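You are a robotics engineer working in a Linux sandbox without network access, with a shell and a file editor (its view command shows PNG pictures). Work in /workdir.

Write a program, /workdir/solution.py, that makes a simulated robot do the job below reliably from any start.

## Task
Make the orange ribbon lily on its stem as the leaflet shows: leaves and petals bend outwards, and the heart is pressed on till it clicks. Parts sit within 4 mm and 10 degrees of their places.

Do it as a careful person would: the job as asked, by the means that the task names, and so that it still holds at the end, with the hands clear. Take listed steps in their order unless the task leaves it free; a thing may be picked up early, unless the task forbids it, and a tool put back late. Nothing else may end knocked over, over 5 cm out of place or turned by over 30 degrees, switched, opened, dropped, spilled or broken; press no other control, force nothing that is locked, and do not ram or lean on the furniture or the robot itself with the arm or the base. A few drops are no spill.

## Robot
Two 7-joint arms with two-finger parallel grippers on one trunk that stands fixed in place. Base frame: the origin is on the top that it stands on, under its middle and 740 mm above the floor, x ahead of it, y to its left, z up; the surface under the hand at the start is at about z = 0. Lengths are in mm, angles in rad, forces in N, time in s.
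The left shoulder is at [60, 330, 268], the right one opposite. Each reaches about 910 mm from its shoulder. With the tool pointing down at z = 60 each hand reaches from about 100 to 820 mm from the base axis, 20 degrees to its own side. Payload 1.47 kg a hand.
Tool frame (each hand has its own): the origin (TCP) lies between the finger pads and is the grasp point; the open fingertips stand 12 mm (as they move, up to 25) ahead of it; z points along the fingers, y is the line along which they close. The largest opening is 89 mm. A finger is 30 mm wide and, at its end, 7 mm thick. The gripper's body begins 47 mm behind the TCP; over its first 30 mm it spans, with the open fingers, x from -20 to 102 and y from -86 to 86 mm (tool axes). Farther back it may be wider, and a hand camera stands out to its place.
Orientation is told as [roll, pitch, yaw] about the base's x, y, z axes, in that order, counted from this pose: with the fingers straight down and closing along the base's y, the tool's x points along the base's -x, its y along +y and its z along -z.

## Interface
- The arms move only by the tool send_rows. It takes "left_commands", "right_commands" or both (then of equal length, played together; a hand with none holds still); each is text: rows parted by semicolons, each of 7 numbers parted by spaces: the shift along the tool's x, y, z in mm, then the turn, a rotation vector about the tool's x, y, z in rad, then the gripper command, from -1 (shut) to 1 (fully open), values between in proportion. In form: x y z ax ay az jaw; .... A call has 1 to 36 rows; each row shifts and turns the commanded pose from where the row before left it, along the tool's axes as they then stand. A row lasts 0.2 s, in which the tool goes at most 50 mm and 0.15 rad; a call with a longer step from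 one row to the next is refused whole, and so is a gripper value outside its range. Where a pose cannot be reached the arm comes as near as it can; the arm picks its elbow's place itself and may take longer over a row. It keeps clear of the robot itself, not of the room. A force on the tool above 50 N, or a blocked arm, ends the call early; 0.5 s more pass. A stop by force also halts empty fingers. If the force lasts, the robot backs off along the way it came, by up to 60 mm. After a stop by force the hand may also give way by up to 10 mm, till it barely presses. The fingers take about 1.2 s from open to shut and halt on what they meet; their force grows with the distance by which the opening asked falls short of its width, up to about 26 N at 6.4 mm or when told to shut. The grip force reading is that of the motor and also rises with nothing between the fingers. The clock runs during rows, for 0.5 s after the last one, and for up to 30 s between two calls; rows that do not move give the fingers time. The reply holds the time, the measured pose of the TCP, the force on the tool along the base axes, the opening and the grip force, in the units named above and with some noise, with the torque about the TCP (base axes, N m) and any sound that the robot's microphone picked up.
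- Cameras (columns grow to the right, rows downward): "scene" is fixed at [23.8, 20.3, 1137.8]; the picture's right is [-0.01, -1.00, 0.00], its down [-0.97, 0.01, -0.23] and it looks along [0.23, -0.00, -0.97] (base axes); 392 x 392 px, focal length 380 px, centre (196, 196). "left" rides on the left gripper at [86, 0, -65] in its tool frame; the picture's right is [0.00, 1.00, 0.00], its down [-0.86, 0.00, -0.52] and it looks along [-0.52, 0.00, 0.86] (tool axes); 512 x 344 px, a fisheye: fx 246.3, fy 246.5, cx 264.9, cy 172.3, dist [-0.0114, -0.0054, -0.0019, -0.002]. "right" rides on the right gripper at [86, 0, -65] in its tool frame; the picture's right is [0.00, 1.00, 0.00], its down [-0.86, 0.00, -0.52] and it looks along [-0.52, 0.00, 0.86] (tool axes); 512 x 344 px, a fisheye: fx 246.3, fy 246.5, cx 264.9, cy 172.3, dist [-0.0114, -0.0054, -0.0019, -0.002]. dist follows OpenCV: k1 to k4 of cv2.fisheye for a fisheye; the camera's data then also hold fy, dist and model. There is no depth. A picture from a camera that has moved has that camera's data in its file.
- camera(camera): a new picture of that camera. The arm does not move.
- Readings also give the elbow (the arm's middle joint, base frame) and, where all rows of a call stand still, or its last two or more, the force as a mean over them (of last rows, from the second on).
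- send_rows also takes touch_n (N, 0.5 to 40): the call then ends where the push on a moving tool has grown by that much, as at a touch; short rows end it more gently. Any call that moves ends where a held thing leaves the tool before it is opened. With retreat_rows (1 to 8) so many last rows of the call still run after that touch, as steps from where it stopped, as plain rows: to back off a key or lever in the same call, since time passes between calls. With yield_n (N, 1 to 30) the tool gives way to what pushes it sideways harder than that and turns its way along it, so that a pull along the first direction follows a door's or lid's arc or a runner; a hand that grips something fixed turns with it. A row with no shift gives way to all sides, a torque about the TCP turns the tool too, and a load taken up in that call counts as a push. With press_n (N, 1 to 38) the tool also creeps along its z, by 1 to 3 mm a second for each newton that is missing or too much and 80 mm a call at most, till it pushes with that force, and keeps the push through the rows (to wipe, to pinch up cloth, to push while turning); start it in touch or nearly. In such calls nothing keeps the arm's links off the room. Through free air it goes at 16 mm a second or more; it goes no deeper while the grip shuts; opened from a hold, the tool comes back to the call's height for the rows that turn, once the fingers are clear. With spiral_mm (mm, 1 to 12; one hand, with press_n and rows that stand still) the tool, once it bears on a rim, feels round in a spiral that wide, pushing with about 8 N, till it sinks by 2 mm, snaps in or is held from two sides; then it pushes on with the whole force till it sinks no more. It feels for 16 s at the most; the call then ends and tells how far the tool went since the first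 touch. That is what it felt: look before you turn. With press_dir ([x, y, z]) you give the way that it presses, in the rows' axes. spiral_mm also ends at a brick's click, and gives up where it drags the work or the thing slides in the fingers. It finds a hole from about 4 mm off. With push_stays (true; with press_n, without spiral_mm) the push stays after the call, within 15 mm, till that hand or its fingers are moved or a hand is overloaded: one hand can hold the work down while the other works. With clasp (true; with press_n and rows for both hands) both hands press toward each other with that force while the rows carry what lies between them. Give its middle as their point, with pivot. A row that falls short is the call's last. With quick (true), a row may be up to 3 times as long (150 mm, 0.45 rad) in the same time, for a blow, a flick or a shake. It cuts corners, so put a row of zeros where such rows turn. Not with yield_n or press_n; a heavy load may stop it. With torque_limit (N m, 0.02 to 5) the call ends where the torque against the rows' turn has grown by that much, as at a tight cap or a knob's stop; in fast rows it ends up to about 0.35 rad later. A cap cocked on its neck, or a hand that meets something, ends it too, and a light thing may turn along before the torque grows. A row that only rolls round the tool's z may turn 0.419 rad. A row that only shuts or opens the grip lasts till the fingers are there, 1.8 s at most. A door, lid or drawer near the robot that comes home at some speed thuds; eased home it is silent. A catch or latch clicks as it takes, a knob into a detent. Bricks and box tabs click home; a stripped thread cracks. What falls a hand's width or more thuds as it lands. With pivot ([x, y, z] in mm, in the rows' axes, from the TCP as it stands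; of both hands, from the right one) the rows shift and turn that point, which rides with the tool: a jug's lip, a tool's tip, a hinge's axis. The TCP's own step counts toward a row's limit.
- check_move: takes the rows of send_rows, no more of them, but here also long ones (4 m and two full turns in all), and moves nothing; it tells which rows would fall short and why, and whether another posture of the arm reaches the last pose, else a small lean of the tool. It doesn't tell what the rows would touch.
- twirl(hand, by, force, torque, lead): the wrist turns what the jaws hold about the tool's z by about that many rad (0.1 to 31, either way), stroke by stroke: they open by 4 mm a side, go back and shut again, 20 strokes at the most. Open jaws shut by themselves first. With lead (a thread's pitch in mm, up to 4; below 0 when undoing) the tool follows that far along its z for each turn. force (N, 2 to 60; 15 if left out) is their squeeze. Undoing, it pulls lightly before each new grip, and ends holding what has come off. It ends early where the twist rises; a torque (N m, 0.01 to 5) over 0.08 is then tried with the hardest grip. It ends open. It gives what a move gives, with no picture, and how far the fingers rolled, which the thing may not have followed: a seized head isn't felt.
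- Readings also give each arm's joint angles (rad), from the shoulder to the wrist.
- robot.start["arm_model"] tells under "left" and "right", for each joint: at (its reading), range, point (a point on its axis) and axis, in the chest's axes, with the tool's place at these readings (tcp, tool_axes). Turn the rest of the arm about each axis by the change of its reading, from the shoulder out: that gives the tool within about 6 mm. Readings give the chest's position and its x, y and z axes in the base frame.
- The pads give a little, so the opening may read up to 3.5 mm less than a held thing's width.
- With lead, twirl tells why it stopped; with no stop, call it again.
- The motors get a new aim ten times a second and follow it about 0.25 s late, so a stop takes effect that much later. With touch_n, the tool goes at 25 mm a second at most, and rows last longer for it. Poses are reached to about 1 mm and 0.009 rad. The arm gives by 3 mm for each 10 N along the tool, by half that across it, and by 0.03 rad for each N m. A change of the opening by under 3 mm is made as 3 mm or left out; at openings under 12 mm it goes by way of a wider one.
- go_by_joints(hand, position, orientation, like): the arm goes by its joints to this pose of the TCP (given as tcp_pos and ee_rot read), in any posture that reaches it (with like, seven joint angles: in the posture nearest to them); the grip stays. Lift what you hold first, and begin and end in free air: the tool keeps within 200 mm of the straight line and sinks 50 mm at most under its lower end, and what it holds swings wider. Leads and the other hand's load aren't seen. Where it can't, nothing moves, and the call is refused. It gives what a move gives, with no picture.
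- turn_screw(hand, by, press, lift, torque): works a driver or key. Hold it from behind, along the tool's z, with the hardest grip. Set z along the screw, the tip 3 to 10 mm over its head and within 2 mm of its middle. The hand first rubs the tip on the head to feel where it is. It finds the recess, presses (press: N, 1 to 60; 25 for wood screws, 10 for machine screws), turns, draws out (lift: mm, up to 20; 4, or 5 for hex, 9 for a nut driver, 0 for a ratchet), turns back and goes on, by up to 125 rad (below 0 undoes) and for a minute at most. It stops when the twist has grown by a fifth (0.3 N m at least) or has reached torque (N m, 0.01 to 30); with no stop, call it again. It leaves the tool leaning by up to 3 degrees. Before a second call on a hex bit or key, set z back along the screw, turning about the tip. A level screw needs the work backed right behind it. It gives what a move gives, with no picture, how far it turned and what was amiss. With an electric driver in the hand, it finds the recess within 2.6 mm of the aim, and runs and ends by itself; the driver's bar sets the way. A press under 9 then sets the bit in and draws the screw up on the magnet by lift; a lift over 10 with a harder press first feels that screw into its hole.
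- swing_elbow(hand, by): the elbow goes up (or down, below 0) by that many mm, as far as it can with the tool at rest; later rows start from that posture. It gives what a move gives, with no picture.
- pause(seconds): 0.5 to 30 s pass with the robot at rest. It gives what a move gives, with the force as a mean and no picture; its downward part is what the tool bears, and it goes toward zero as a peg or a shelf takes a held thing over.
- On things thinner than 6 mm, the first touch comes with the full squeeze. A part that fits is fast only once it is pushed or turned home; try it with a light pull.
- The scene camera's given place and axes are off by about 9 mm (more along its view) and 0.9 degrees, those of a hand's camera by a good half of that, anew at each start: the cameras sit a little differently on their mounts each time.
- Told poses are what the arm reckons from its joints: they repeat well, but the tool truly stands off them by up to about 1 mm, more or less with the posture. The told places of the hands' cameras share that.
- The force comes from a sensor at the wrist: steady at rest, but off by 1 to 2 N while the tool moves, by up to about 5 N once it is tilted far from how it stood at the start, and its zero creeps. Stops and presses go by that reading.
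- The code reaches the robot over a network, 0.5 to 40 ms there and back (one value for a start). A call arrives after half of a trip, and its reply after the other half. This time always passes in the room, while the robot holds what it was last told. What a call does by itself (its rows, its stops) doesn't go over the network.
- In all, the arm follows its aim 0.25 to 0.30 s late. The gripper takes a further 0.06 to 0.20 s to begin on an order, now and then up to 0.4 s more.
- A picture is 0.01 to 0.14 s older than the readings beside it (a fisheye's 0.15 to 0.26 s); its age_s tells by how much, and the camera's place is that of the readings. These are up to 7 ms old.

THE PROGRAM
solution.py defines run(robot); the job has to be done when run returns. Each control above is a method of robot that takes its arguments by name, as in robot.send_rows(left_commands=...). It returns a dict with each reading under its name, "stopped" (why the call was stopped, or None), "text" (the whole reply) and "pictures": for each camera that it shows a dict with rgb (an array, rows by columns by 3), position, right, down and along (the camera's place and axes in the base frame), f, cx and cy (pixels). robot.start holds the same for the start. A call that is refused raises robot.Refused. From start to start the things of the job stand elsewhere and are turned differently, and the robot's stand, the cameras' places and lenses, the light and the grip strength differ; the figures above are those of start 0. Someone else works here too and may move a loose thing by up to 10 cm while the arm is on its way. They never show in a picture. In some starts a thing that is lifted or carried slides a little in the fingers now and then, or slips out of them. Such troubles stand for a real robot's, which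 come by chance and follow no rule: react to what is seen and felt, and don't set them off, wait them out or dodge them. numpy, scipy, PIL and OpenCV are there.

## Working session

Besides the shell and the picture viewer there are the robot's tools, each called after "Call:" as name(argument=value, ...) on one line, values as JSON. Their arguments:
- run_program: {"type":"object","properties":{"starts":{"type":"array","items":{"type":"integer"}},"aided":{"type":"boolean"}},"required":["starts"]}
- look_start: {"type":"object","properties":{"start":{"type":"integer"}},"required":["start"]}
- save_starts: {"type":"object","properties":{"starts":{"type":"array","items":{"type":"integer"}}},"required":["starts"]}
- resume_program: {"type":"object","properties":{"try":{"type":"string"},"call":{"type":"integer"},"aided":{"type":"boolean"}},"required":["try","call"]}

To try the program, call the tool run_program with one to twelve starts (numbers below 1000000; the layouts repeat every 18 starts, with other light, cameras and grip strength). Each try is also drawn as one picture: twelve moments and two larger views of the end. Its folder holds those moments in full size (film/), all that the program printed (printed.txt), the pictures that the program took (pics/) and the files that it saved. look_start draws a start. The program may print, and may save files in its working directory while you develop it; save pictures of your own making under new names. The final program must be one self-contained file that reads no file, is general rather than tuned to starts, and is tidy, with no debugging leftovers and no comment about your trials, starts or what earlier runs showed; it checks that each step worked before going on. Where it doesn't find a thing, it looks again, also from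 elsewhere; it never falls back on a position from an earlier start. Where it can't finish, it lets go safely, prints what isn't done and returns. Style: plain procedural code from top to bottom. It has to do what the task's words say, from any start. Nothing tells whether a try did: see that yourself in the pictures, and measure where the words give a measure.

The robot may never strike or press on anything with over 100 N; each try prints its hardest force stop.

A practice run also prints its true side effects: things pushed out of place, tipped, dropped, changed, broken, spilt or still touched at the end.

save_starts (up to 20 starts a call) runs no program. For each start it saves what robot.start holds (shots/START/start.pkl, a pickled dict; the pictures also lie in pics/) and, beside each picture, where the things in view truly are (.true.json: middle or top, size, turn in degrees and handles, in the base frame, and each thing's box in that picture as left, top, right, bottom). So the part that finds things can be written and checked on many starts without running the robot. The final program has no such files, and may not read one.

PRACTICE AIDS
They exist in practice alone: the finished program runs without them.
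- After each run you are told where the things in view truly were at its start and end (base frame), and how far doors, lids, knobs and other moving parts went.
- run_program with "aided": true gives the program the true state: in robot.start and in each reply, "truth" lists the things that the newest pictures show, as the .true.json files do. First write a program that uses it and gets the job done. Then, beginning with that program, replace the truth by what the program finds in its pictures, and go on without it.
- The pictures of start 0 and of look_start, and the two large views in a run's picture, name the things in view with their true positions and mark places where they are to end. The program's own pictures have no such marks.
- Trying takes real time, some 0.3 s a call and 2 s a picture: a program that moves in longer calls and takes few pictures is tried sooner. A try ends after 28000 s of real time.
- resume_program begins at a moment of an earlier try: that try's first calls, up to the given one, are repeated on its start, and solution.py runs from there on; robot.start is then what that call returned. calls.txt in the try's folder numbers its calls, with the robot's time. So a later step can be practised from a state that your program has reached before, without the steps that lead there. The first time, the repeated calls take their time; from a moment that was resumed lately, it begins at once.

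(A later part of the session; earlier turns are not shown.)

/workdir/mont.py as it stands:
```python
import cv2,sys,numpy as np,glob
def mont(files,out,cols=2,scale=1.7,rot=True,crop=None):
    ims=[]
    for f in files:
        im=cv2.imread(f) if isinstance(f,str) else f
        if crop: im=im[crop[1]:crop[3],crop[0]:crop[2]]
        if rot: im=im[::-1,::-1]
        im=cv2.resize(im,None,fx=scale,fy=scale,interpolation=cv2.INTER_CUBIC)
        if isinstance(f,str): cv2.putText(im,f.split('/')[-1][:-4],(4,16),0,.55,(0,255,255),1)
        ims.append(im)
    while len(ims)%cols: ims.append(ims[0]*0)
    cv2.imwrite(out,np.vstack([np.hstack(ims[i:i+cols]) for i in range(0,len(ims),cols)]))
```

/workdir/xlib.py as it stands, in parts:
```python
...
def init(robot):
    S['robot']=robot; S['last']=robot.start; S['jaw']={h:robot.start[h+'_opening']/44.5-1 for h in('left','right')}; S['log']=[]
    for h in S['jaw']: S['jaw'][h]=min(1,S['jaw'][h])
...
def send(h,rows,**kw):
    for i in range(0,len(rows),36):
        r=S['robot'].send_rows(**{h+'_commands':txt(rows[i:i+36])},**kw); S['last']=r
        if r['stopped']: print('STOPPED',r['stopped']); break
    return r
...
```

View /workdir/v/a.png

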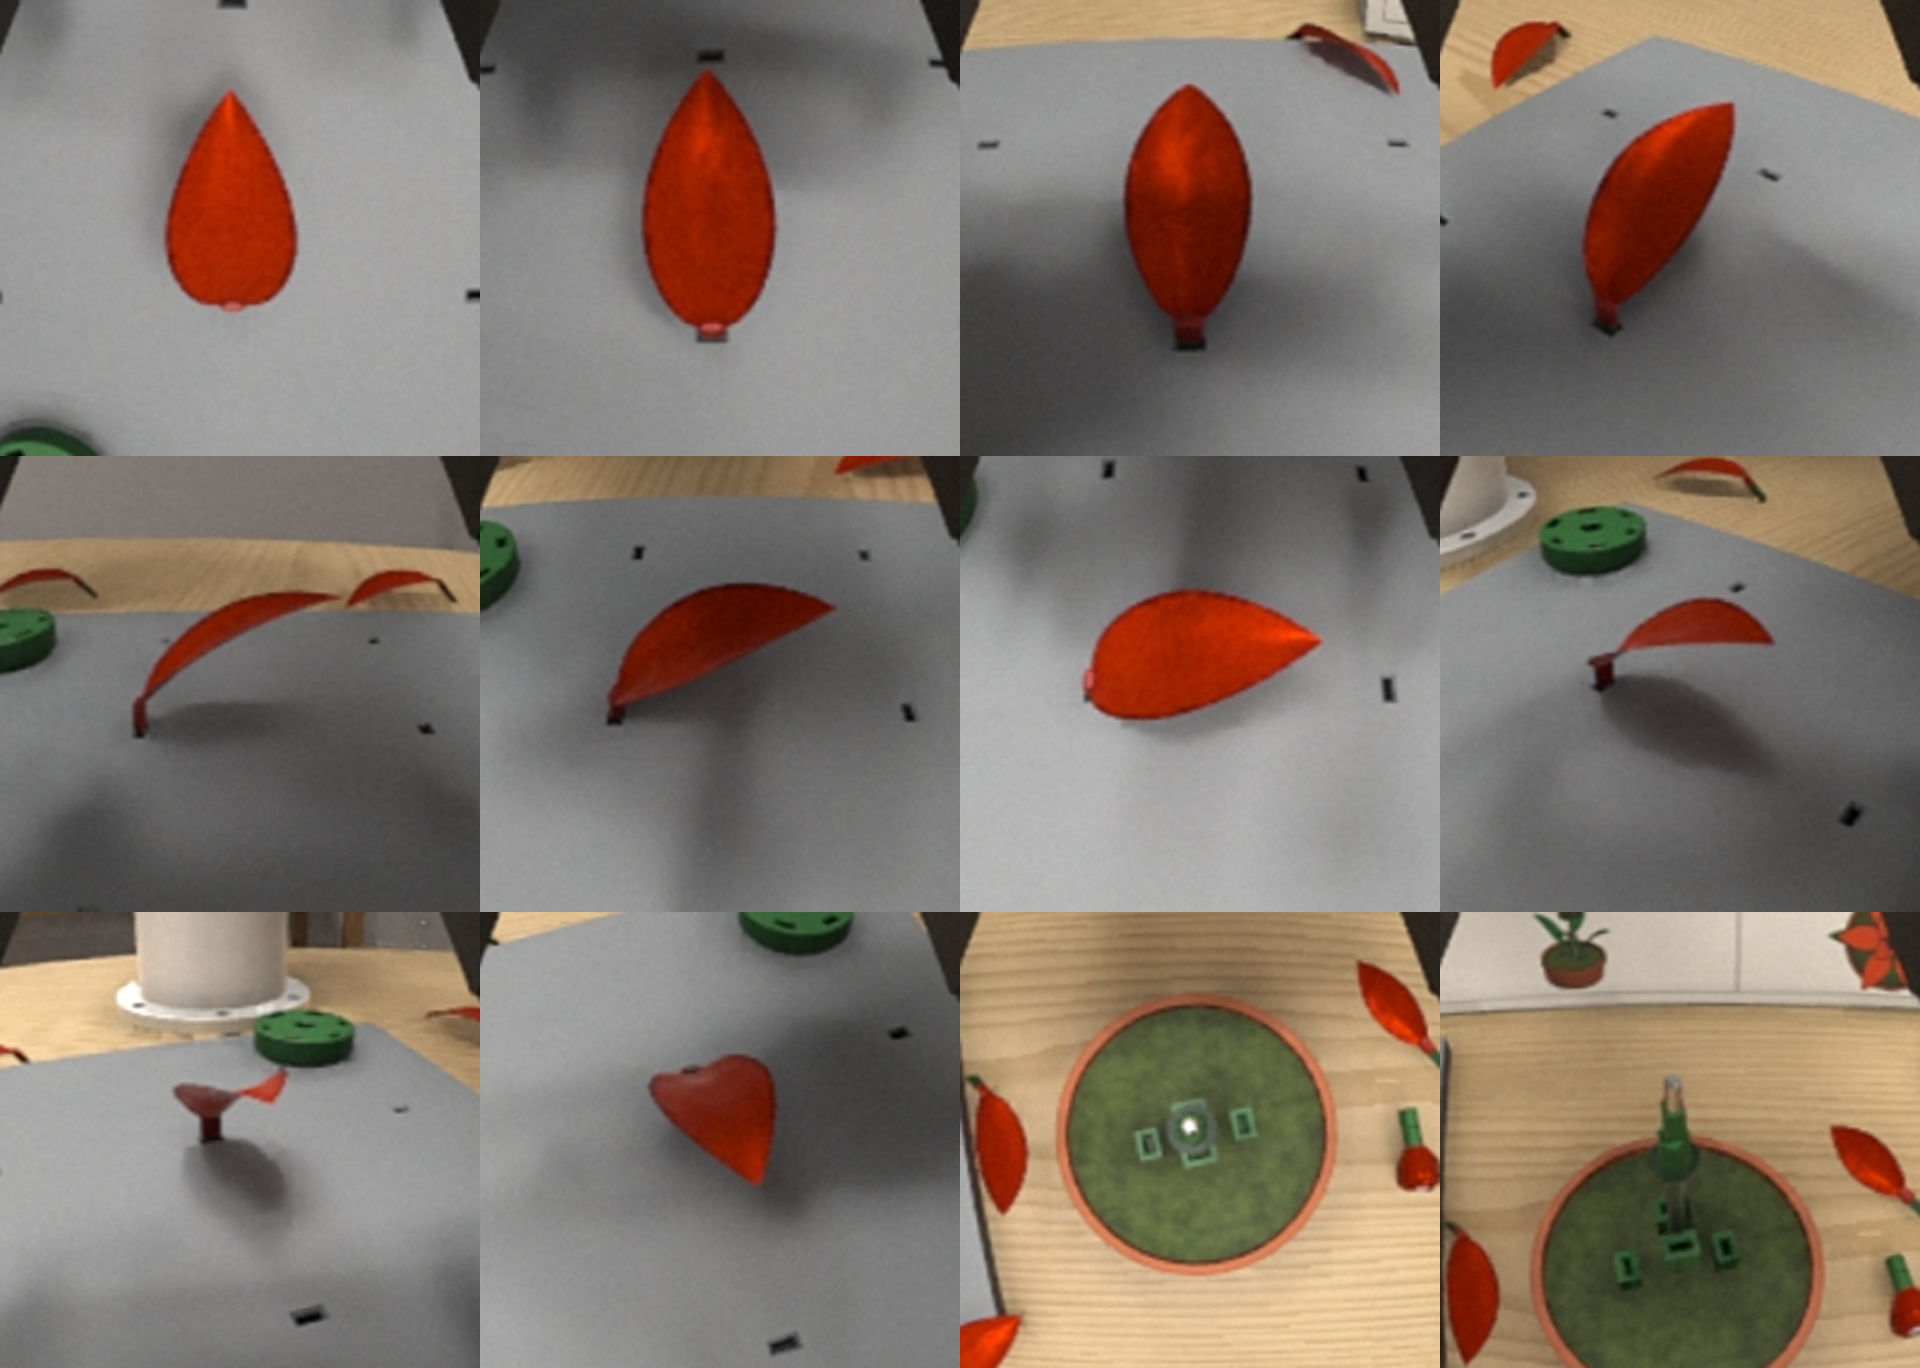

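View /workdir/v/b.png

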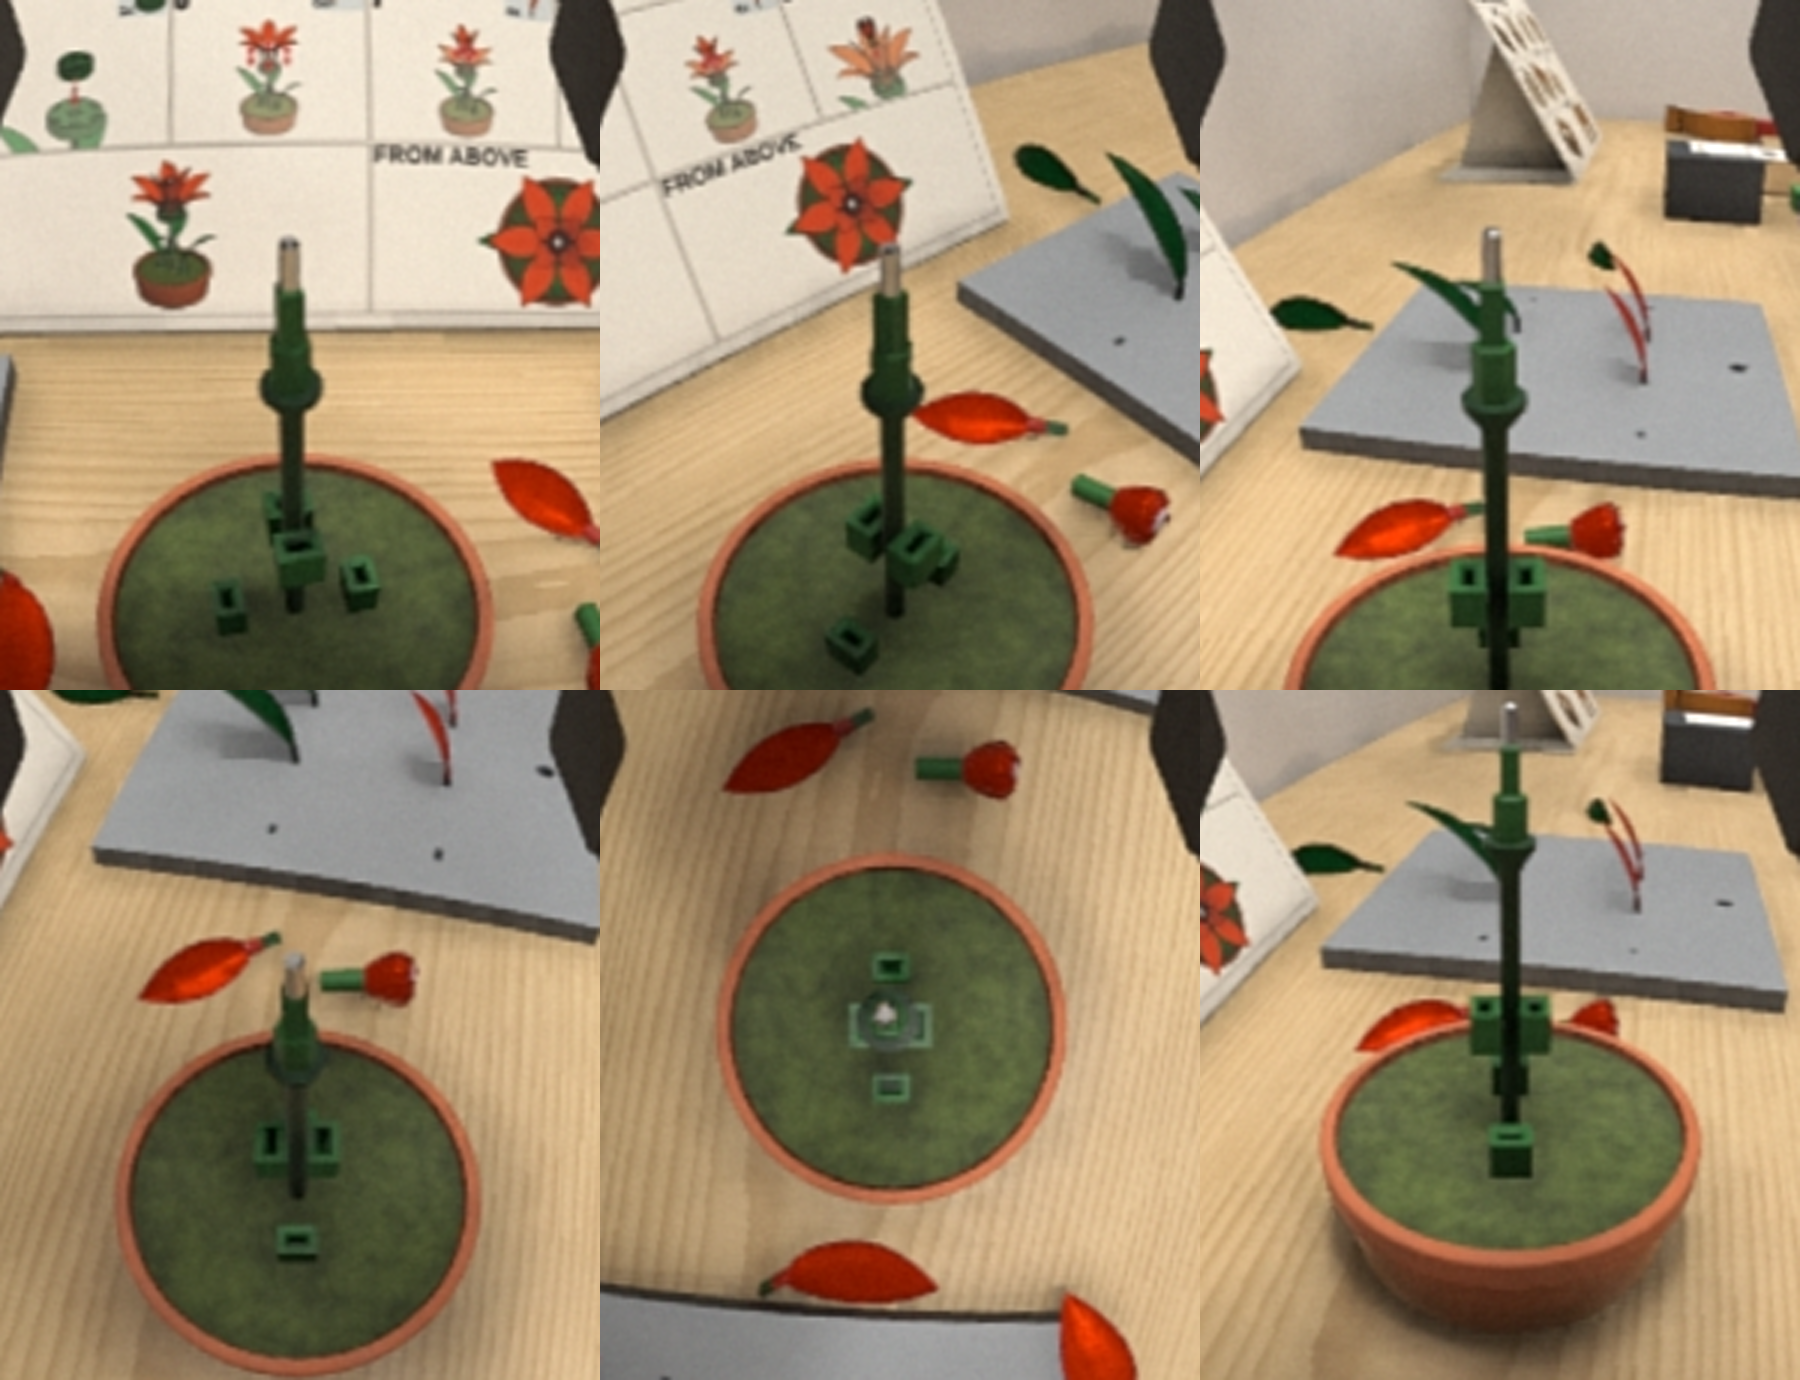

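View /workdir/v/c.png

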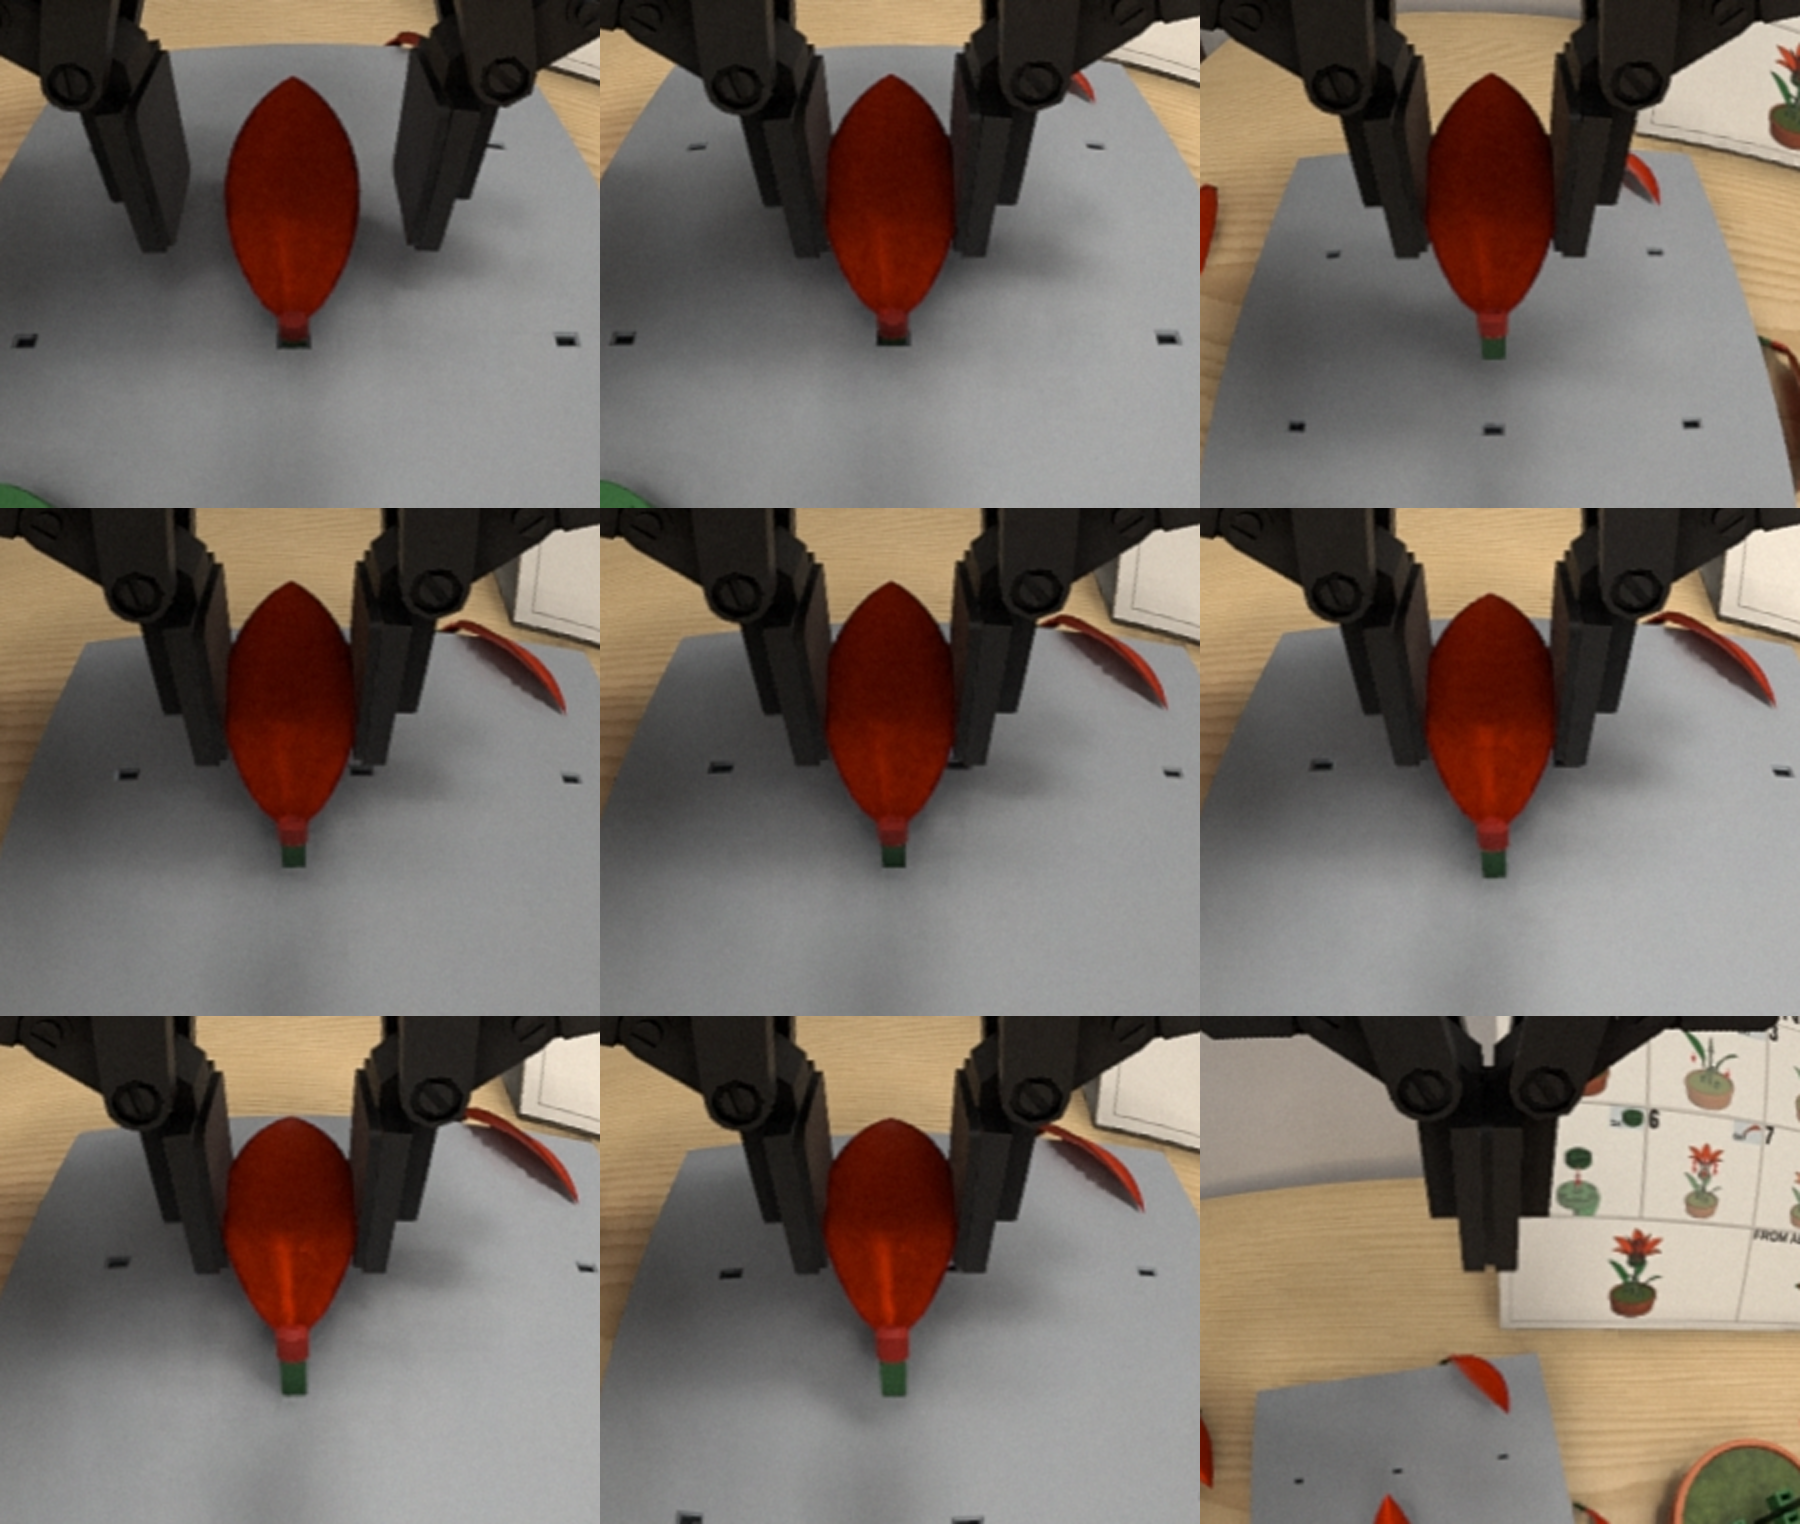

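```bash
cd /workdir; cat > x3.py <<'E'
def run(robot):
    init(robot)
    def show(tag,r,h='left'): print(tag,r[h+'_tcp_pos'],r[h+'_ee_rot'],r[h+'_joint angles'],r['time_s'])
    show('s',robot.start)
    for i in range(14): show('x',send('left',[[0.2,0,0,0,0,0,1]]))
    for i in range(8): show('-x',send('left',[[-0.2,0,0,0,0,0,1]]))
    for i in range(8): show('yz',send('left',[[0,0.25,0.15,0,0,0,1]]))
    for i in range(10): show('ay',send('left',[[0,0,0,0,0.002,0,1]]))
    for i in range(6): show('az',send('left',[[0,0,0,0,0,0.003,1]]))
    show('big',send('left',[[0,0,0,0,0.1,0.1,1]]*4))
    for i in range(10): show('x',send('left',[[0.25,0,0,0,0,0,1]]))
    for i in range(2): show('0',send('left',[[0,0,0,0,0,0,1]]*2))
    r=robot.go_by_joints(hand='left',position=[400.3,250.6,300.2],orientation=[0.1,0.203,1.0]); print(r['text'])
    for i in range(4): show('x',send('left',[[0.25,0,0,0,0,0,1]]))
    try: r=robot.go_by_joints(hand='left',position=[400.3,250.6,300.2],orientation=[0.1,0.203,-2.0],like=[0.5,-0.3,0,1.5,0,1.5,1.0]); print(r['text'])
    except robot.Refused as e: print('REF',e)
    try: r=robot.go_by_joints(hand='left',position=[100,330,300.2],orientation=[0,0,0]); print(r['text'])
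    except robot.Refused as e: print('REF',e)
E
cat xlib.py x3.py > solution.py
```

```text
(no output)
```

Call:
run_program(starts=[0])

```text
start 0: the program ran to its end; ended at 55 s after 66 calls; force stops 0; side effects: none; picture: runs/005_start0/film.png
truly, at the start (base frame, mm): flower pot middle [292.0, 78.0, 86.0], turned -78.0 degrees; long satin leaf middle [501.0, -248.0, 2.0], turned -56.0 degrees; long satin leaf middle [377.0, -171.0, 41.0], turned 0.0 degrees; short satin leaf middle [367.0, -229.0, 25.0], turned 0.0 degrees; short satin leaf middle [300.0, -429.0, 3.0], turned 147.0 degrees; large petal ring middle [186.0, 359.0, 21.0], turned 92.0 degrees; wide satin petal middle [357.0, 496.0, 1.0], turned -154.0 degrees; wide satin petal middle [288.0, 312.0, 29.0], turned 9.0 degrees; wide satin petal middle [415.0, 270.0, 9.0], turned -157.0 degrees; wide satin petal middle [178.0, 200.0, 6.0], turned -54.0 degrees; wide satin petal middle [288.0, 188.0, 3.0], turned 157.0 degrees; wide satin petal middle [140.0, 474.0, 1.0], turned -160.0 degrees; small petal ring middle [127.0, 0.0, 7.0], turned 14.0 degrees; upright satin petal middle [82.0, -98.0, 2.0], turned -52.0 degrees; upright satin petal middle [273.0, -171.0, 38.0], turned 0.0 degrees; upright satin petal middle [273.0, -229.0, 38.0], turned 0.0 degrees
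truly, at the end (base frame, mm): flower pot middle [292.0, 78.0, 86.0], turned -78.0 degrees; long satin leaf middle [501.0, -248.0, 2.0], turned -56.0 degrees; long satin leaf middle [377.0, -171.0, 41.0], turned 0.0 degrees; short satin leaf middle [367.0, -229.0, 25.0], turned 0.0 degrees; short satin leaf middle [300.0, -429.0, 3.0], turned 147.0 degrees; large petal ring middle [186.0, 359.0, 21.0], turned 92.0 degrees; wide satin petal middle [357.0, 496.0, 1.0], turned -154.0 degrees; wide satin petal middle [288.0, 312.0, 29.0], turned 9.0 degrees; wide satin petal middle [415.0, 270.0, 9.0], turned -157.0 degrees; wide satin petal middle [178.0, 200.0, 6.0], turned -54.0 degrees; wide satin petal middle [288.0, 188.0, 3.0], turned 157.0 degrees; wide satin petal middle [140.0, 474.0, 1.0], turned -160.0 degrees; small petal ring middle [127.0, 0.0, 7.0], turned 14.0 degrees; upright satin petal middle [82.0, -98.0, 2.0], turned -52.0 degrees; upright satin petal middle [273.0, -171.0, 38.0], turned 0.0 degrees; upright satin petal middle [273.0, -229.0, 38.0], turned 0.0 degrees
5, -0.438] [1.112, -0.066, -0.609, 1.7, 0.089, 1.892, -3.037] 40.6
x [364.5, 139.6, 360.3] [-0.094, 0.405, -0.438] [1.112, -0.066, -0.609, 1.7, 0.089, 1.892, -3.037] 41.3
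x [364.5, 139.6, 360.3] [-0.094, 0.405, -0.438] [1.112, -0.066, -0.609, 1.7, 0.089, 1.892, -3.037] 42.1
x [363.4, 139.7, 361.5] [-0.094, 0.405, -0.44] [1.114, -0.072, -0.607, 1.7, 0.089, 1.895, -3.035] 42.9
x [363.5, 139.7, 361.3] [-0.094, 0.405, -0.438] [1.114, -0.07, -0.607, 1.7, 0.089, 1.895, -3.035] 43.6
0 [363.5, 139.7, 361.4] [-0.094, 0.405, -0.438] [1.114, -0.07, -0.607, 1.7, 0.089, 1.895, -3.035] 44.6
0 [363.5, 139.7, 361.3] [-0.094, 0.405, -0.438] [1.114, -0.07, -0.607, 1.7, 0.089, 1.895, -3.035] 45.5
time_s: 47.4
left_tcp_pos: [400.4, 250.1, 300.2]
left_ee_rot: [0.101, 0.203, 1.004]
left_force: [-0.7, 0.1, -0.2]
left_moment: [-0.01, -0.09, 0.01]
left_opening: 88.9
left_gripper_force: 0.0
left_joint angles: [0.14, -0.293, -0.005, 2.112, 0.138, 1.501, -2.035]
left_elbow: [26.0, 335.1, 564.0]
right_tcp_pos: [428.3, -173.4, 267.7]
right_ee_rot: [0.002, 0.0, 0.003]
right_force: [0.1, 0.0, 0.3]
right_moment: [-0.01, 0.03, 0.0]
right_opening: 88.9
right_gripper_force: 0.1
right_joint angles: [1.438, -0.44, -0.89, 2.18, -0.353, 1.267, -2.438]
right_elbow: [88.0, -428.9, 547.0]
chest position: [-0.2, 0.1, 268.2]
chest axes: [[1.0, 0.0001, 0.0], [-0.0001, 1.0, 0.0], [0.0, 0.0, 1.0]]
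x [399.7, 250.6, 299.8] [0.101, 0.202, 1.0] [0.141, -0.295, -0.007, 2.115, 0.138, 1.499, -2.039] 48.1
x [399.7, 250.5, 299.8] [0.101, 0.202, 1.0] [0.141, -0.295, -0.007, 2.115, 0.138, 1.501, -2.039] 48.9
x [399.7, 250.5, 299.8] [0.101, 0.202, 1.0] [0.141, -0.295, -0.007, 2.115, 0.138, 1.501, -2.039] 49.6
x [399.7, 250.5, 299.8] [0.101, 0.202, 1.0] [0.141, -0.295, -0.007, 2.115, 0.138, 1.501, -2.039] 50.4
time_s: 55.4
left_tcp_pos: [400.2, 250.7, 299.8]
left_ee_rot: [0.101, 0.208, -2.0]
left_force: [-0.7, 0.0, 0.5]
left_moment: [-0.01, -0.1, -0.02]
left_opening: 88.9
left_gripper_force: 0.2
left_joint angles: [0.881, -0.607, -0.408, 2.361, -0.464, 1.292, 1.777]
left_elbow: [-5.0, 442.0, 536.0]
right_tcp_pos: [428.3, -173.5, 267.6]
right_ee_rot: [0.002, 0.0, 0.003]
right_force: [0.2, 0.2, 0.1]
right_moment: [-0.03, 0.03, 0.0]
right_opening: 88.9
right_gripper_force: 0.0
right_joint angles: [1.438, -0.44, -0.89, 2.18, -0.353, 1.267, -2.438]
right_elbow: [88.0, -428.9, 547.0]
chest position: [-0.2, 0.1, 268.2]
chest axes: [[1.0, 0.0, 0.0], [0.0, 1.0, 0.0], [0.0, 0.0, 1.0]]
REF it found no way there; nothing moved
```

```bash
cd /workdir; grep -v -E '^(right|chest)' runs/005_start0/printed.txt
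```

```text
s [366.7, 137.4, 361.1] [-0.002, 0.0, 0.002] [1.065, -0.424, -0.389, 2.037, -0.157, 1.503, -2.423] 0.0
x [366.7, 137.2, 361.1] [-0.002, 0.0, 0.002] [1.065, -0.424, -0.389, 2.037, -0.157, 1.503, -2.423] 0.8
x [366.7, 137.3, 361.1] [-0.002, 0.0, 0.002] [1.065, -0.424, -0.389, 2.037, -0.157, 1.503, -2.423] 1.5
x [366.7, 137.3, 361.1] [-0.002, 0.0, 0.002] [1.065, -0.424, -0.389, 2.037, -0.157, 1.503, -2.423] 2.3
x [365.6, 137.5, 361.2] [0.0, 0.0, 0.002] [1.065, -0.428, -0.387, 2.039, -0.157, 1.503, -2.421] 3.0
x [365.6, 137.5, 361.2] [-0.002, 0.0, 0.002] [1.065, -0.428, -0.387, 2.039, -0.157, 1.503, -2.421] 3.8
x [365.6, 137.5, 361.2] [-0.002, 0.0, 0.002] [1.065, -0.428, -0.387, 2.039, -0.157, 1.503, -2.421] 4.5
x [365.6, 137.5, 361.2] [-0.002, 0.0, 0.002] [1.065, -0.428, -0.387, 2.039, -0.157, 1.503, -2.421] 5.3
x [364.8, 137.3, 361.2] [-0.002, 0.0, 0.002] [1.065, -0.431, -0.384, 2.042, -0.157, 1.503, -2.417] 6.1
x [364.7, 137.4, 361.1] [-0.002, 0.0, 0.002] [1.065, -0.431, -0.386, 2.042, -0.157, 1.503, -2.419] 6.8
x [364.7, 137.4, 361.1] [-0.002, 0.0, 0.002] [1.065, -0.431, -0.386, 2.042, -0.157, 1.503, -2.419] 7.6
x [364.7, 137.4, 361.1] [-0.002, 0.0, 0.002] [1.065, -0.431, -0.386, 2.042, -0.157, 1.503, -2.419] 8.3
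x [364.7, 137.4, 361.1] [-0.002, 0.0, 0.002] [1.065, -0.431, -0.386, 2.042, -0.157, 1.503, -2.419] 9.1
x [363.6, 137.3, 361.2] [0.0, 0.0, 0.002] [1.065, -0.433, -0.382, 2.044, -0.157, 1.503, -2.416] 9.8
x [363.6, 137.4, 361.2] [-0.002, 0.0, 0.002] [1.065, -0.433, -0.384, 2.044, -0.157, 1.503, -2.416] 10.6
-x [363.7, 137.4, 361.2] [-0.002, 0.0, 0.002] [1.065, -0.433, -0.384, 2.044, -0.157, 1.503, -2.416] 11.3
-x [363.7, 137.4, 361.2] [-0.002, 0.0, 0.002] [1.065, -0.433, -0.384, 2.044, -0.157, 1.503, -2.416] 12.1
-x [364.9, 137.3, 361.0] [-0.002, 0.0, 0.002] [1.063, -0.431, -0.386, 2.042, -0.157, 1.503, -2.419] 12.8
-x [364.9, 137.3, 360.9] [-0.002, 0.0, 0.002] [1.063, -0.431, -0.386, 2.042, -0.157, 1.503, -2.419] 13.6
-x [364.9, 137.3, 361.0] [-0.002, 0.0, 0.002] [1.063, -0.431, -0.386, 2.042, -0.157, 1.503, -2.419] 14.3
-x [364.9, 137.3, 361.0] [-0.002, 0.0, 0.002] [1.063, -0.431, -0.386, 2.042, -0.157, 1.503, -2.419] 15.1
-x [364.9, 137.3, 361.0] [-0.002, 0.0, 0.002] [1.063, -0.431, -0.386, 2.042, -0.157, 1.503, -2.419] 15.9
-x [365.9, 137.6, 361.0] [-0.002, 0.0, 0.002] [1.063, -0.428, -0.387, 2.04, -0.157, 1.503, -2.421] 16.6
yz [365.9, 137.5, 361.0] [-0.002, 0.0, 0.002] [1.063, -0.428, -0.386, 2.04, -0.157, 1.503, -2.421] 17.4
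yz [365.9, 137.5, 361.0] [-0.002, 0.0, 0.002] [1.063, -0.428, -0.387, 2.04, -0.157, 1.503, -2.421] 18.1
yz [365.9, 137.5, 361.0] [-0.002, 0.0, 0.002] [1.063, -0.428, -0.386, 2.04, -0.157, 1.503, -2.421] 18.9
yz [365.9, 138.5, 360.7] [-0.002, 0.0, 0.002] [1.063, -0.429, -0.387, 2.042, -0.157, 1.503, -2.423] 19.6
yz [365.9, 138.4, 360.8] [-0.002, 0.0, 0.002] [1.063, -0.429, -0.387, 2.04, -0.157, 1.503, -2.423] 20.4
yz [365.9, 138.4, 360.8] [-0.002, 0.0, 0.002] [1.063, -0.429, -0.387, 2.042, -0.157, 1.503, -2.423] 21.1
yz [365.9, 138.4, 360.8] [-0.002, 0.0, 0.002] [1.063, -0.429, -0.387, 2.04, -0.157, 1.503, -2.423] 21.9
yz [365.9, 138.4, 360.8] [-0.002, 0.0, 0.002] [1.063, -0.429, -0.387, 2.04, -0.157, 1.503, -2.423] 22.6
ay [365.9, 138.4, 360.8] [-0.002, 0.0, 0.002] [1.063, -0.429, -0.387, 2.04, -0.157, 1.503, -2.423] 23.4
ay [365.9, 138.4, 360.8] [-0.002, 0.0, 0.002] [1.063, -0.429, -0.387, 2.04, -0.157, 1.503, -2.423] 24.1
ay [365.9, 138.9, 360.5] [-0.002, 0.009, 0.002] [1.063, -0.426, -0.391, 2.037, -0.152, 1.508, -2.426] 24.9
ay [365.8, 138.7, 360.4] [0.0, 0.009, 0.002] [1.063, -0.424, -0.391, 2.037, -0.152, 1.508, -2.426] 25.7
ay [365.8, 138.7, 360.4] [0.0, 0.009, 0.002] [1.063, -0.424, -0.391, 2.037, -0.152, 1.508, -2.426] 26.4
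ay [365.8, 138.7, 360.4] [0.0, 0.009, 0.002] [1.063, -0.424, -0.391, 2.037, -0.152, 1.508, -2.426] 27.2
ay [365.8, 138.7, 360.4] [-0.002, 0.009, 0.002] [1.063, -0.424, -0.391, 2.037, -0.152, 1.508, -2.426] 27.9
ay [365.8, 138.7, 360.4] [-0.002, 0.017, 0.002] [1.065, -0.419, -0.396, 2.03, -0.145, 1.515, -2.431] 28.7
ay [365.9, 138.7, 360.4] [0.0, 0.017, 0.002] [1.063, -0.419, -0.396, 2.03, -0.145, 1.515, -2.431] 29.4
ay [365.9, 138.7, 360.4] [0.0, 0.017, 0.002] [1.063, -0.419, -0.396, 2.03, -0.145, 1.515, -2.431] 30.2
az [365.9, 138.7, 360.4] [0.0, 0.017, 0.002] [1.063, -0.419, -0.396, 2.03, -0.145, 1.515, -2.431] 30.9
az [365.9, 138.7, 360.4] [0.0, 0.017, -0.007] [1.065, -0.419, -0.396, 2.03, -0.147, 1.515, -2.438] 31.7
az [365.9, 138.7, 360.4] [0.0, 0.017, -0.007] [1.065, -0.419, -0.396, 2.03, -0.147, 1.515, -2.44] 32.5
az [365.9, 138.7, 360.4] [0.0, 0.017, -0.007] [1.065, -0.419, -0.396, 2.03, -0.147, 1.515, -2.44] 33.2
az [365.9, 138.7, 360.3] [0.0, 0.017, -0.016] [1.066, -0.419, -0.398, 2.03, -0.147, 1.515, -2.447] 34.0
az [365.9, 138.7, 360.3] [0.0, 0.017, -0.016] [1.066, -0.419, -0.398, 2.03, -0.147, 1.515, -2.447] 34.7
big [365.3, 138.6, 360.4] [-0.094, 0.405, -0.44] [1.114, -0.063, -0.611, 1.695, 0.091, 1.894, -3.039] 36.1
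x [365.8, 138.6, 360.2] [-0.094, 0.405, -0.438] [1.112, -0.061, -0.611, 1.693, 0.093, 1.894, -3.04] 36.8
x [365.7, 138.6, 360.2] [-0.094, 0.405, -0.438] [1.112, -0.061, -0.611, 1.695, 0.093, 1.894, -3.039] 37.6
x [365.7, 138.6, 360.2] [-0.094, 0.405, -0.438] [1.112, -0.061, -0.611, 1.695, 0.093, 1.894, -3.039] 38.3
x [364.5, 139.5, 360.4] [-0.094, 0.405, -0.44] [1.112, -0.068, -0.609, 1.7, 0.089, 1.892, -3.037] 39.1
x [364.5, 139.6, 360.2] [-0.094, 0.405, -0.438] [1.112, -0.066, -0.609, 1.7, 0.089, 1.892, -3.037] 39.8
x [364.5, 139.6, 360.3] [-0.094, 0.405, -0.438] [1.112, -0.066, -0.609, 1.7, 0.089, 1.892, -3.037] 40.6
x [364.5, 139.6, 360.3] [-0.094, 0.405, -0.438] [1.112, -0.066, -0.609, 1.7, 0.089, 1.892, -3.037] 41.3
x [364.5, 139.6, 360.3] [-0.094, 0.405, -0.438] [1.112, -0.066, -0.609, 1.7, 0.089, 1.892, -3.037] 42.1
x [363.4, 139.7, 361.5] [-0.094, 0.405, -0.44] [1.114, -0.072, -0.607, 1.7, 0.089, 1.895, -3.035] 42.9
x [363.5, 139.7, 361.3] [-0.094, 0.405, -0.438] [1.114, -0.07, -0.607, 1.7, 0.089, 1.895, -3.035] 43.6
0 [363.5, 139.7, 361.4] [-0.094, 0.405, -0.438] [1.114, -0.07, -0.607, 1.7, 0.089, 1.895, -3.035] 44.6
0 [363.5, 139.7, 361.3] [-0.094, 0.405, -0.438] [1.114, -0.07, -0.607, 1.7, 0.089, 1.895, -3.035] 45.5
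time_s: 47.4
left_tcp_pos: [400.4, 250.1, 300.2]
left_ee_rot: [0.101, 0.203, 1.004]
left_force: [-0.7, 0.1, -0.2]
left_moment: [-0.01, -0.09, 0.01]
left_opening: 88.9
left_gripper_force: 0.0
left_joint angles: [0.14, -0.293, -0.005, 2.112, 0.138, 1.501, -2.035]
left_elbow: [26.0, 335.1, 564.0]
x [399.7, 250.6, 299.8] [0.101, 0.202, 1.0] [0.141, -0.295, -0.007, 2.115, 0.138, 1.499, -2.039] 48.1
x [399.7, 250.5, 299.8] [0.101, 0.202, 1.0] [0.141, -0.295, -0.007, 2.115, 0.138, 1.501, -2.039] 48.9
x [399.7, 250.5, 299.8] [0.101, 0.202, 1.0] [0.141, -0.295, -0.007, 2.115, 0.138, 1.501, -2.039] 49.6
x [399.7, 250.5, 299.8] [0.101, 0.202, 1.0] [0.141, -0.295, -0.007, 2.115, 0.138, 1.501, -2.039] 50.4
time_s: 55.4
left_tcp_pos: [400.2, 250.7, 299.8]
left_ee_rot: [0.101, 0.208, -2.0]
left_force: [-0.7, 0.0, 0.5]
left_moment: [-0.01, -0.1, -0.02]
left_opening: 88.9
left_gripper_force: 0.2
left_joint angles: [0.881, -0.607, -0.408, 2.361, -0.464, 1.292, 1.777]
left_elbow: [-5.0, 442.0, 536.0]
REF it found no way there; nothing moved
```

```bash
cd /workdir; cat > geo.py <<'E'
import numpy as np, cv2, pickle
from scipy.spatial.transform import Rotation as Rot
def rv(v): return Rot.from_rotvec(np.array(v,float)).as_matrix()
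def orth(M):
    u,s,v=np.linalg.svd(M); return u@v
def told(p): return orth(np.array([p['right'],p['down'],p['along']]).T), np.array(p['position'],float)
def proj(p,Xc):
    r=np.hypot(Xc[...,0],Xc[...,1])+1e-12; th=np.arctan2(r,Xc[...,2]); k=p['dist']; t2=th*th
    d=th*(1+t2*(k[0]+t2*(k[1]+t2*(k[2]+t2*k[3]))))/r
    return np.stack([p['f']*d*Xc[...,0]+p['cx'],p['fy']*d*Xc[...,1]+p['cy']],-1)
def ray(p,uv):
    x=(uv[...,0]-p['cx'])/p['f']; y=(uv[...,1]-p['cy'])/p['fy']; d=np.hypot(x,y)+1e-12; th=d.copy(); k=p['dist']
    for _ in range(8):
        t2=th*th; th=d/(1+t2*(k[0]+t2*(k[1]+t2*(k[2]+t2*k[3]))))
    s=np.sin(th)/d
    return np.stack([x*s,y*s,np.cos(th)],-1)
E
cat > ba.py <<'E'
from geo import *
import sys,scipy.sparse as sp
from scipy.optimize import least_squares
def load(runs,hand):
    P=[]
    for r in runs:
        for l in pickle.load(open(f'runs/{r}/log.pkl','rb')):
            if l[1]==hand and l[3][hand+'_opening']>85: P.append(dict(l[2],tag=l[0],run=r,rd=l[3]))
    return P
def planematch(P):
    # rectify onto z=0 / z=14 and match patches
    tracks=[]
    sift=cv2.SIFT_create(contrastThreshold=0.012,enable_precise_upscale=True)
    K=[];
    for p in P:
        g=cv2.cvtColor(p['rgb'],cv2.COLOR_RGB2GRAY)
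        m=(cv2.GaussianBlur(p['rgb'].max(2),(0,0),1.5)>62).astype(np.uint8); m=cv2.erode(cv2.morphologyEx(m,cv2.MORPH_CLOSE,np.ones((13,13))),np.ones((13,13)))
        k,d=sift.detectAndCompute(g,m); keep=[i for i,a in enumerate(k) if a.size<7]
        uv=np.array([k[i].pt for i in keep]); d=d[keep]; d=np.sqrt(d/d.sum(1,keepdims=True))
        R,t=told(p); K.append((uv,d,ray(p,uv)@R.T,t))
    M=[]
    for i in range(len(P)):
        for j in range(i):
            a,b=K[i],K[j]; base=b[3]-a[3]
            if np.linalg.norm(base)<15: continue
            s=a[1]@b[1].T; n=np.cross(base,a[2]); n/=np.linalg.norm(n,axis=1,keepdims=True)
            s[np.abs(n@b[2].T)>0.06]=0
            o=np.argsort(-s,1)[:,:2]; r=np.arange(len(s)); d1=np.sqrt(2-2*s[r,o[:,0]].clip(0,1)); d2=np.sqrt(2-2*s[r,o[:,1]].clip(0,1))
            ok=(d1<.7*d2)&(d1<.4)&(s.argmax(0)[o[:,0]]==r)
            for q in np.where(ok)[0]: M.append((i,j,*a[0][q],*b[0][o[q,0]]))
    return np.array(M)
def solve(P,M,sp_=0.5,sr=0.001,intr=False):
    I=M[:,0].astype(int);J=M[:,1].astype(int); n=len(P)
    Rs=np.array([told(p)[0] for p in P]); ts=np.array([told(p)[1] for p in P])
    def cams(x):
        e=x[10:].reshape(n,6)
        R=Rs@rv(x[:3]/200); t=ts+Rs@x[3:6]
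        return Rot.from_rotvec(e[:,:3]*sr).as_matrix()@R, t+e[:,3:]*sp_
    def res(x,full=False):
        p=dict(P[0])
        if intr: p['f']+=x[6];p['fy']+=x[6];p['cx']+=x[7];p['cy']+=x[8]
        R,t=cams(x); a=np.einsum('nij,nj->ni',R[I],ray(p,M[:,2:4])); b=np.einsum('nij,nj->ni',R[J],ray(p,M[:,4:6])); B=t[J]-t[I]
        e=np.einsum('ni,ni->n',np.cross(B,a),b)/np.sqrt((np.cross(B,a)**2).sum(1)+(np.cross(B,b)**2).sum(1))*246
        return e
    x=np.zeros(10+6*n)
    for sig in (4,2,1,.5,.4,.3,.3,.3):
        e=res(x); Jm=np.array([(res(x+1e-4*d)-e)/1e-4 for d in np.eye(len(x))]).T
        w=1/(1+(e/sig)**2)**2/sig**2/2; pr=np.r_[[1e-3]*6,[1e-2]*4,np.ones(6*n)]
        H=Jm.T@(Jm*w[:,None])+np.diag(pr); x-=np.linalg.solve(H,Jm.T@(w*e)+pr*x)
    e=res(x); sd=np.sqrt(np.diag(np.linalg.inv(H)))
    print('n',len(M),'med',np.median(abs(e)).round(3),'rot',(x[:3]/200).round(4),'t',x[3:6].round(2),'intr',x[6:9].round(2),'sd',sd[:9].round(2))
    return x,cams(x)
if __name__=='__main__':
  for hand in('left','right'):
    P=load(['003_start0','004_start0'],hand); M=planematch(P); print(hand,len(P),len(M))
    solve(P,M,1e-3,1e-6); solve(P,M,intr=True); x,c=solve(P,M)
    print(np.std(x[10:].reshape(-1,6),0))
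    for p,R,t in zip(P,*c): p['R']=R;p['t']=t
    pickle.dump((P,x),open(f'ba_{hand}.pkl','wb'))
E
time python3 ba.py
```

```text
Traceback (most recent call last):
  File "/workdir/ba.py", line 55, in <module>
    P=load(['003_start0','004_start0'],hand); M=planematch(P); print(hand,len(P),len(M))
  File "/workdir/ba.py", line 8, in load
    if l[1]==hand and l[3][hand+'_opening']>85: P.append(dict(l[2],tag=l[0],run=r,rd=l[3]))
                      ~~~~^^^^^^^^^^^^^^^^^
KeyError: 'left_opening'

real	0m0.662s
user	0m0.592s
sys	0m0.136s
```

```bash
cd /workdir; sed -i "s/if l\[1\]==hand and l\[3\]\[hand+'_opening'\]>85:/if l[1]==hand and l[0] not in ('jaw','pre','gripped','lifted','moved','over','push','after'):/" ba.py; python3 -c "
import pickle;print(pickle.load(open('runs/004_start0/log.pkl','rb'))[0][3])"; time python3 ba.py
```

```text
{'stopped': None, 'text': 'taken', 'taken': ''}
left 37 16356
n 16356 med 0.925 rot [0.0068 0.0022 0.0056] t [-1.31 -1.77  1.48] intr [0. 0. 0.] sd [ 0.03  0.03  0.02  0.05  0.05  0.06 10.   10.   10.  ]
n 16356 med 0.441 rot [0.0041 0.0021 0.0051] t [-1.41 -2.65  1.61] intr [0.23 0.21 0.37] sd [0.13 0.18 0.09 0.12 0.18 0.24 0.09 0.2  0.16]
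n 16356 med 0.44 rot [0.0053 0.0012 0.0051] t [-1.42 -2.78  1.91] intr [0. 0. 0.] sd [ 0.06  0.07  0.08  0.12  0.17  0.23 10.   10.   10.  ]
[0.95191981 0.9915975  1.36999346 0.77311085 0.79433376 0.63594091]
right 32 10412
n 10412 med 1.783 rot [ 0.0092 -0.0028 -0.0021] t [-0.01 -1.92 -2.32] intr [0. 0. 0.] sd [ 0.05  0.05  0.05  0.06  0.08  0.14 10.   10.   10.  ]
n 10412 med 1.299 rot [-0.0065  0.     -0.0005] t [-0.09 -1.34 -1.12] intr [-2.54  0.7   4.65] sd [0.19 0.27 0.11 0.12 0.2  0.33 0.13 0.3  0.23]
n 10412 med 1.494 rot [ 0.0097 -0.0019 -0.0009] t [-0.36 -2.27 -1.84] intr [0. 0. 0.] sd [ 0.07  0.08  0.12  0.12  0.2   0.32 10.   10.   10.  ]
[0.52512924 0.50744179 0.53908316 0.74558553 0.68507264 0.87370877]
real	0m54.791s
user	1m11.956s
sys	0m1.228s
```

```bash
cd /workdir; python3 - <<'E'
from mont import *
import pickle
L=pickle.load(open('runs/004_start0/log.pkl','rb'))
g=lambda a:(255*(a[:,:,::-1]/255.)**0.5).astype(np.uint8)
mont([g(L[i][2]['rgb']) for i in (0,19,22)],'v/a.png',1,3.2,rot=False,crop=(0,200,512,344))
E
```

```text
(no output)
```

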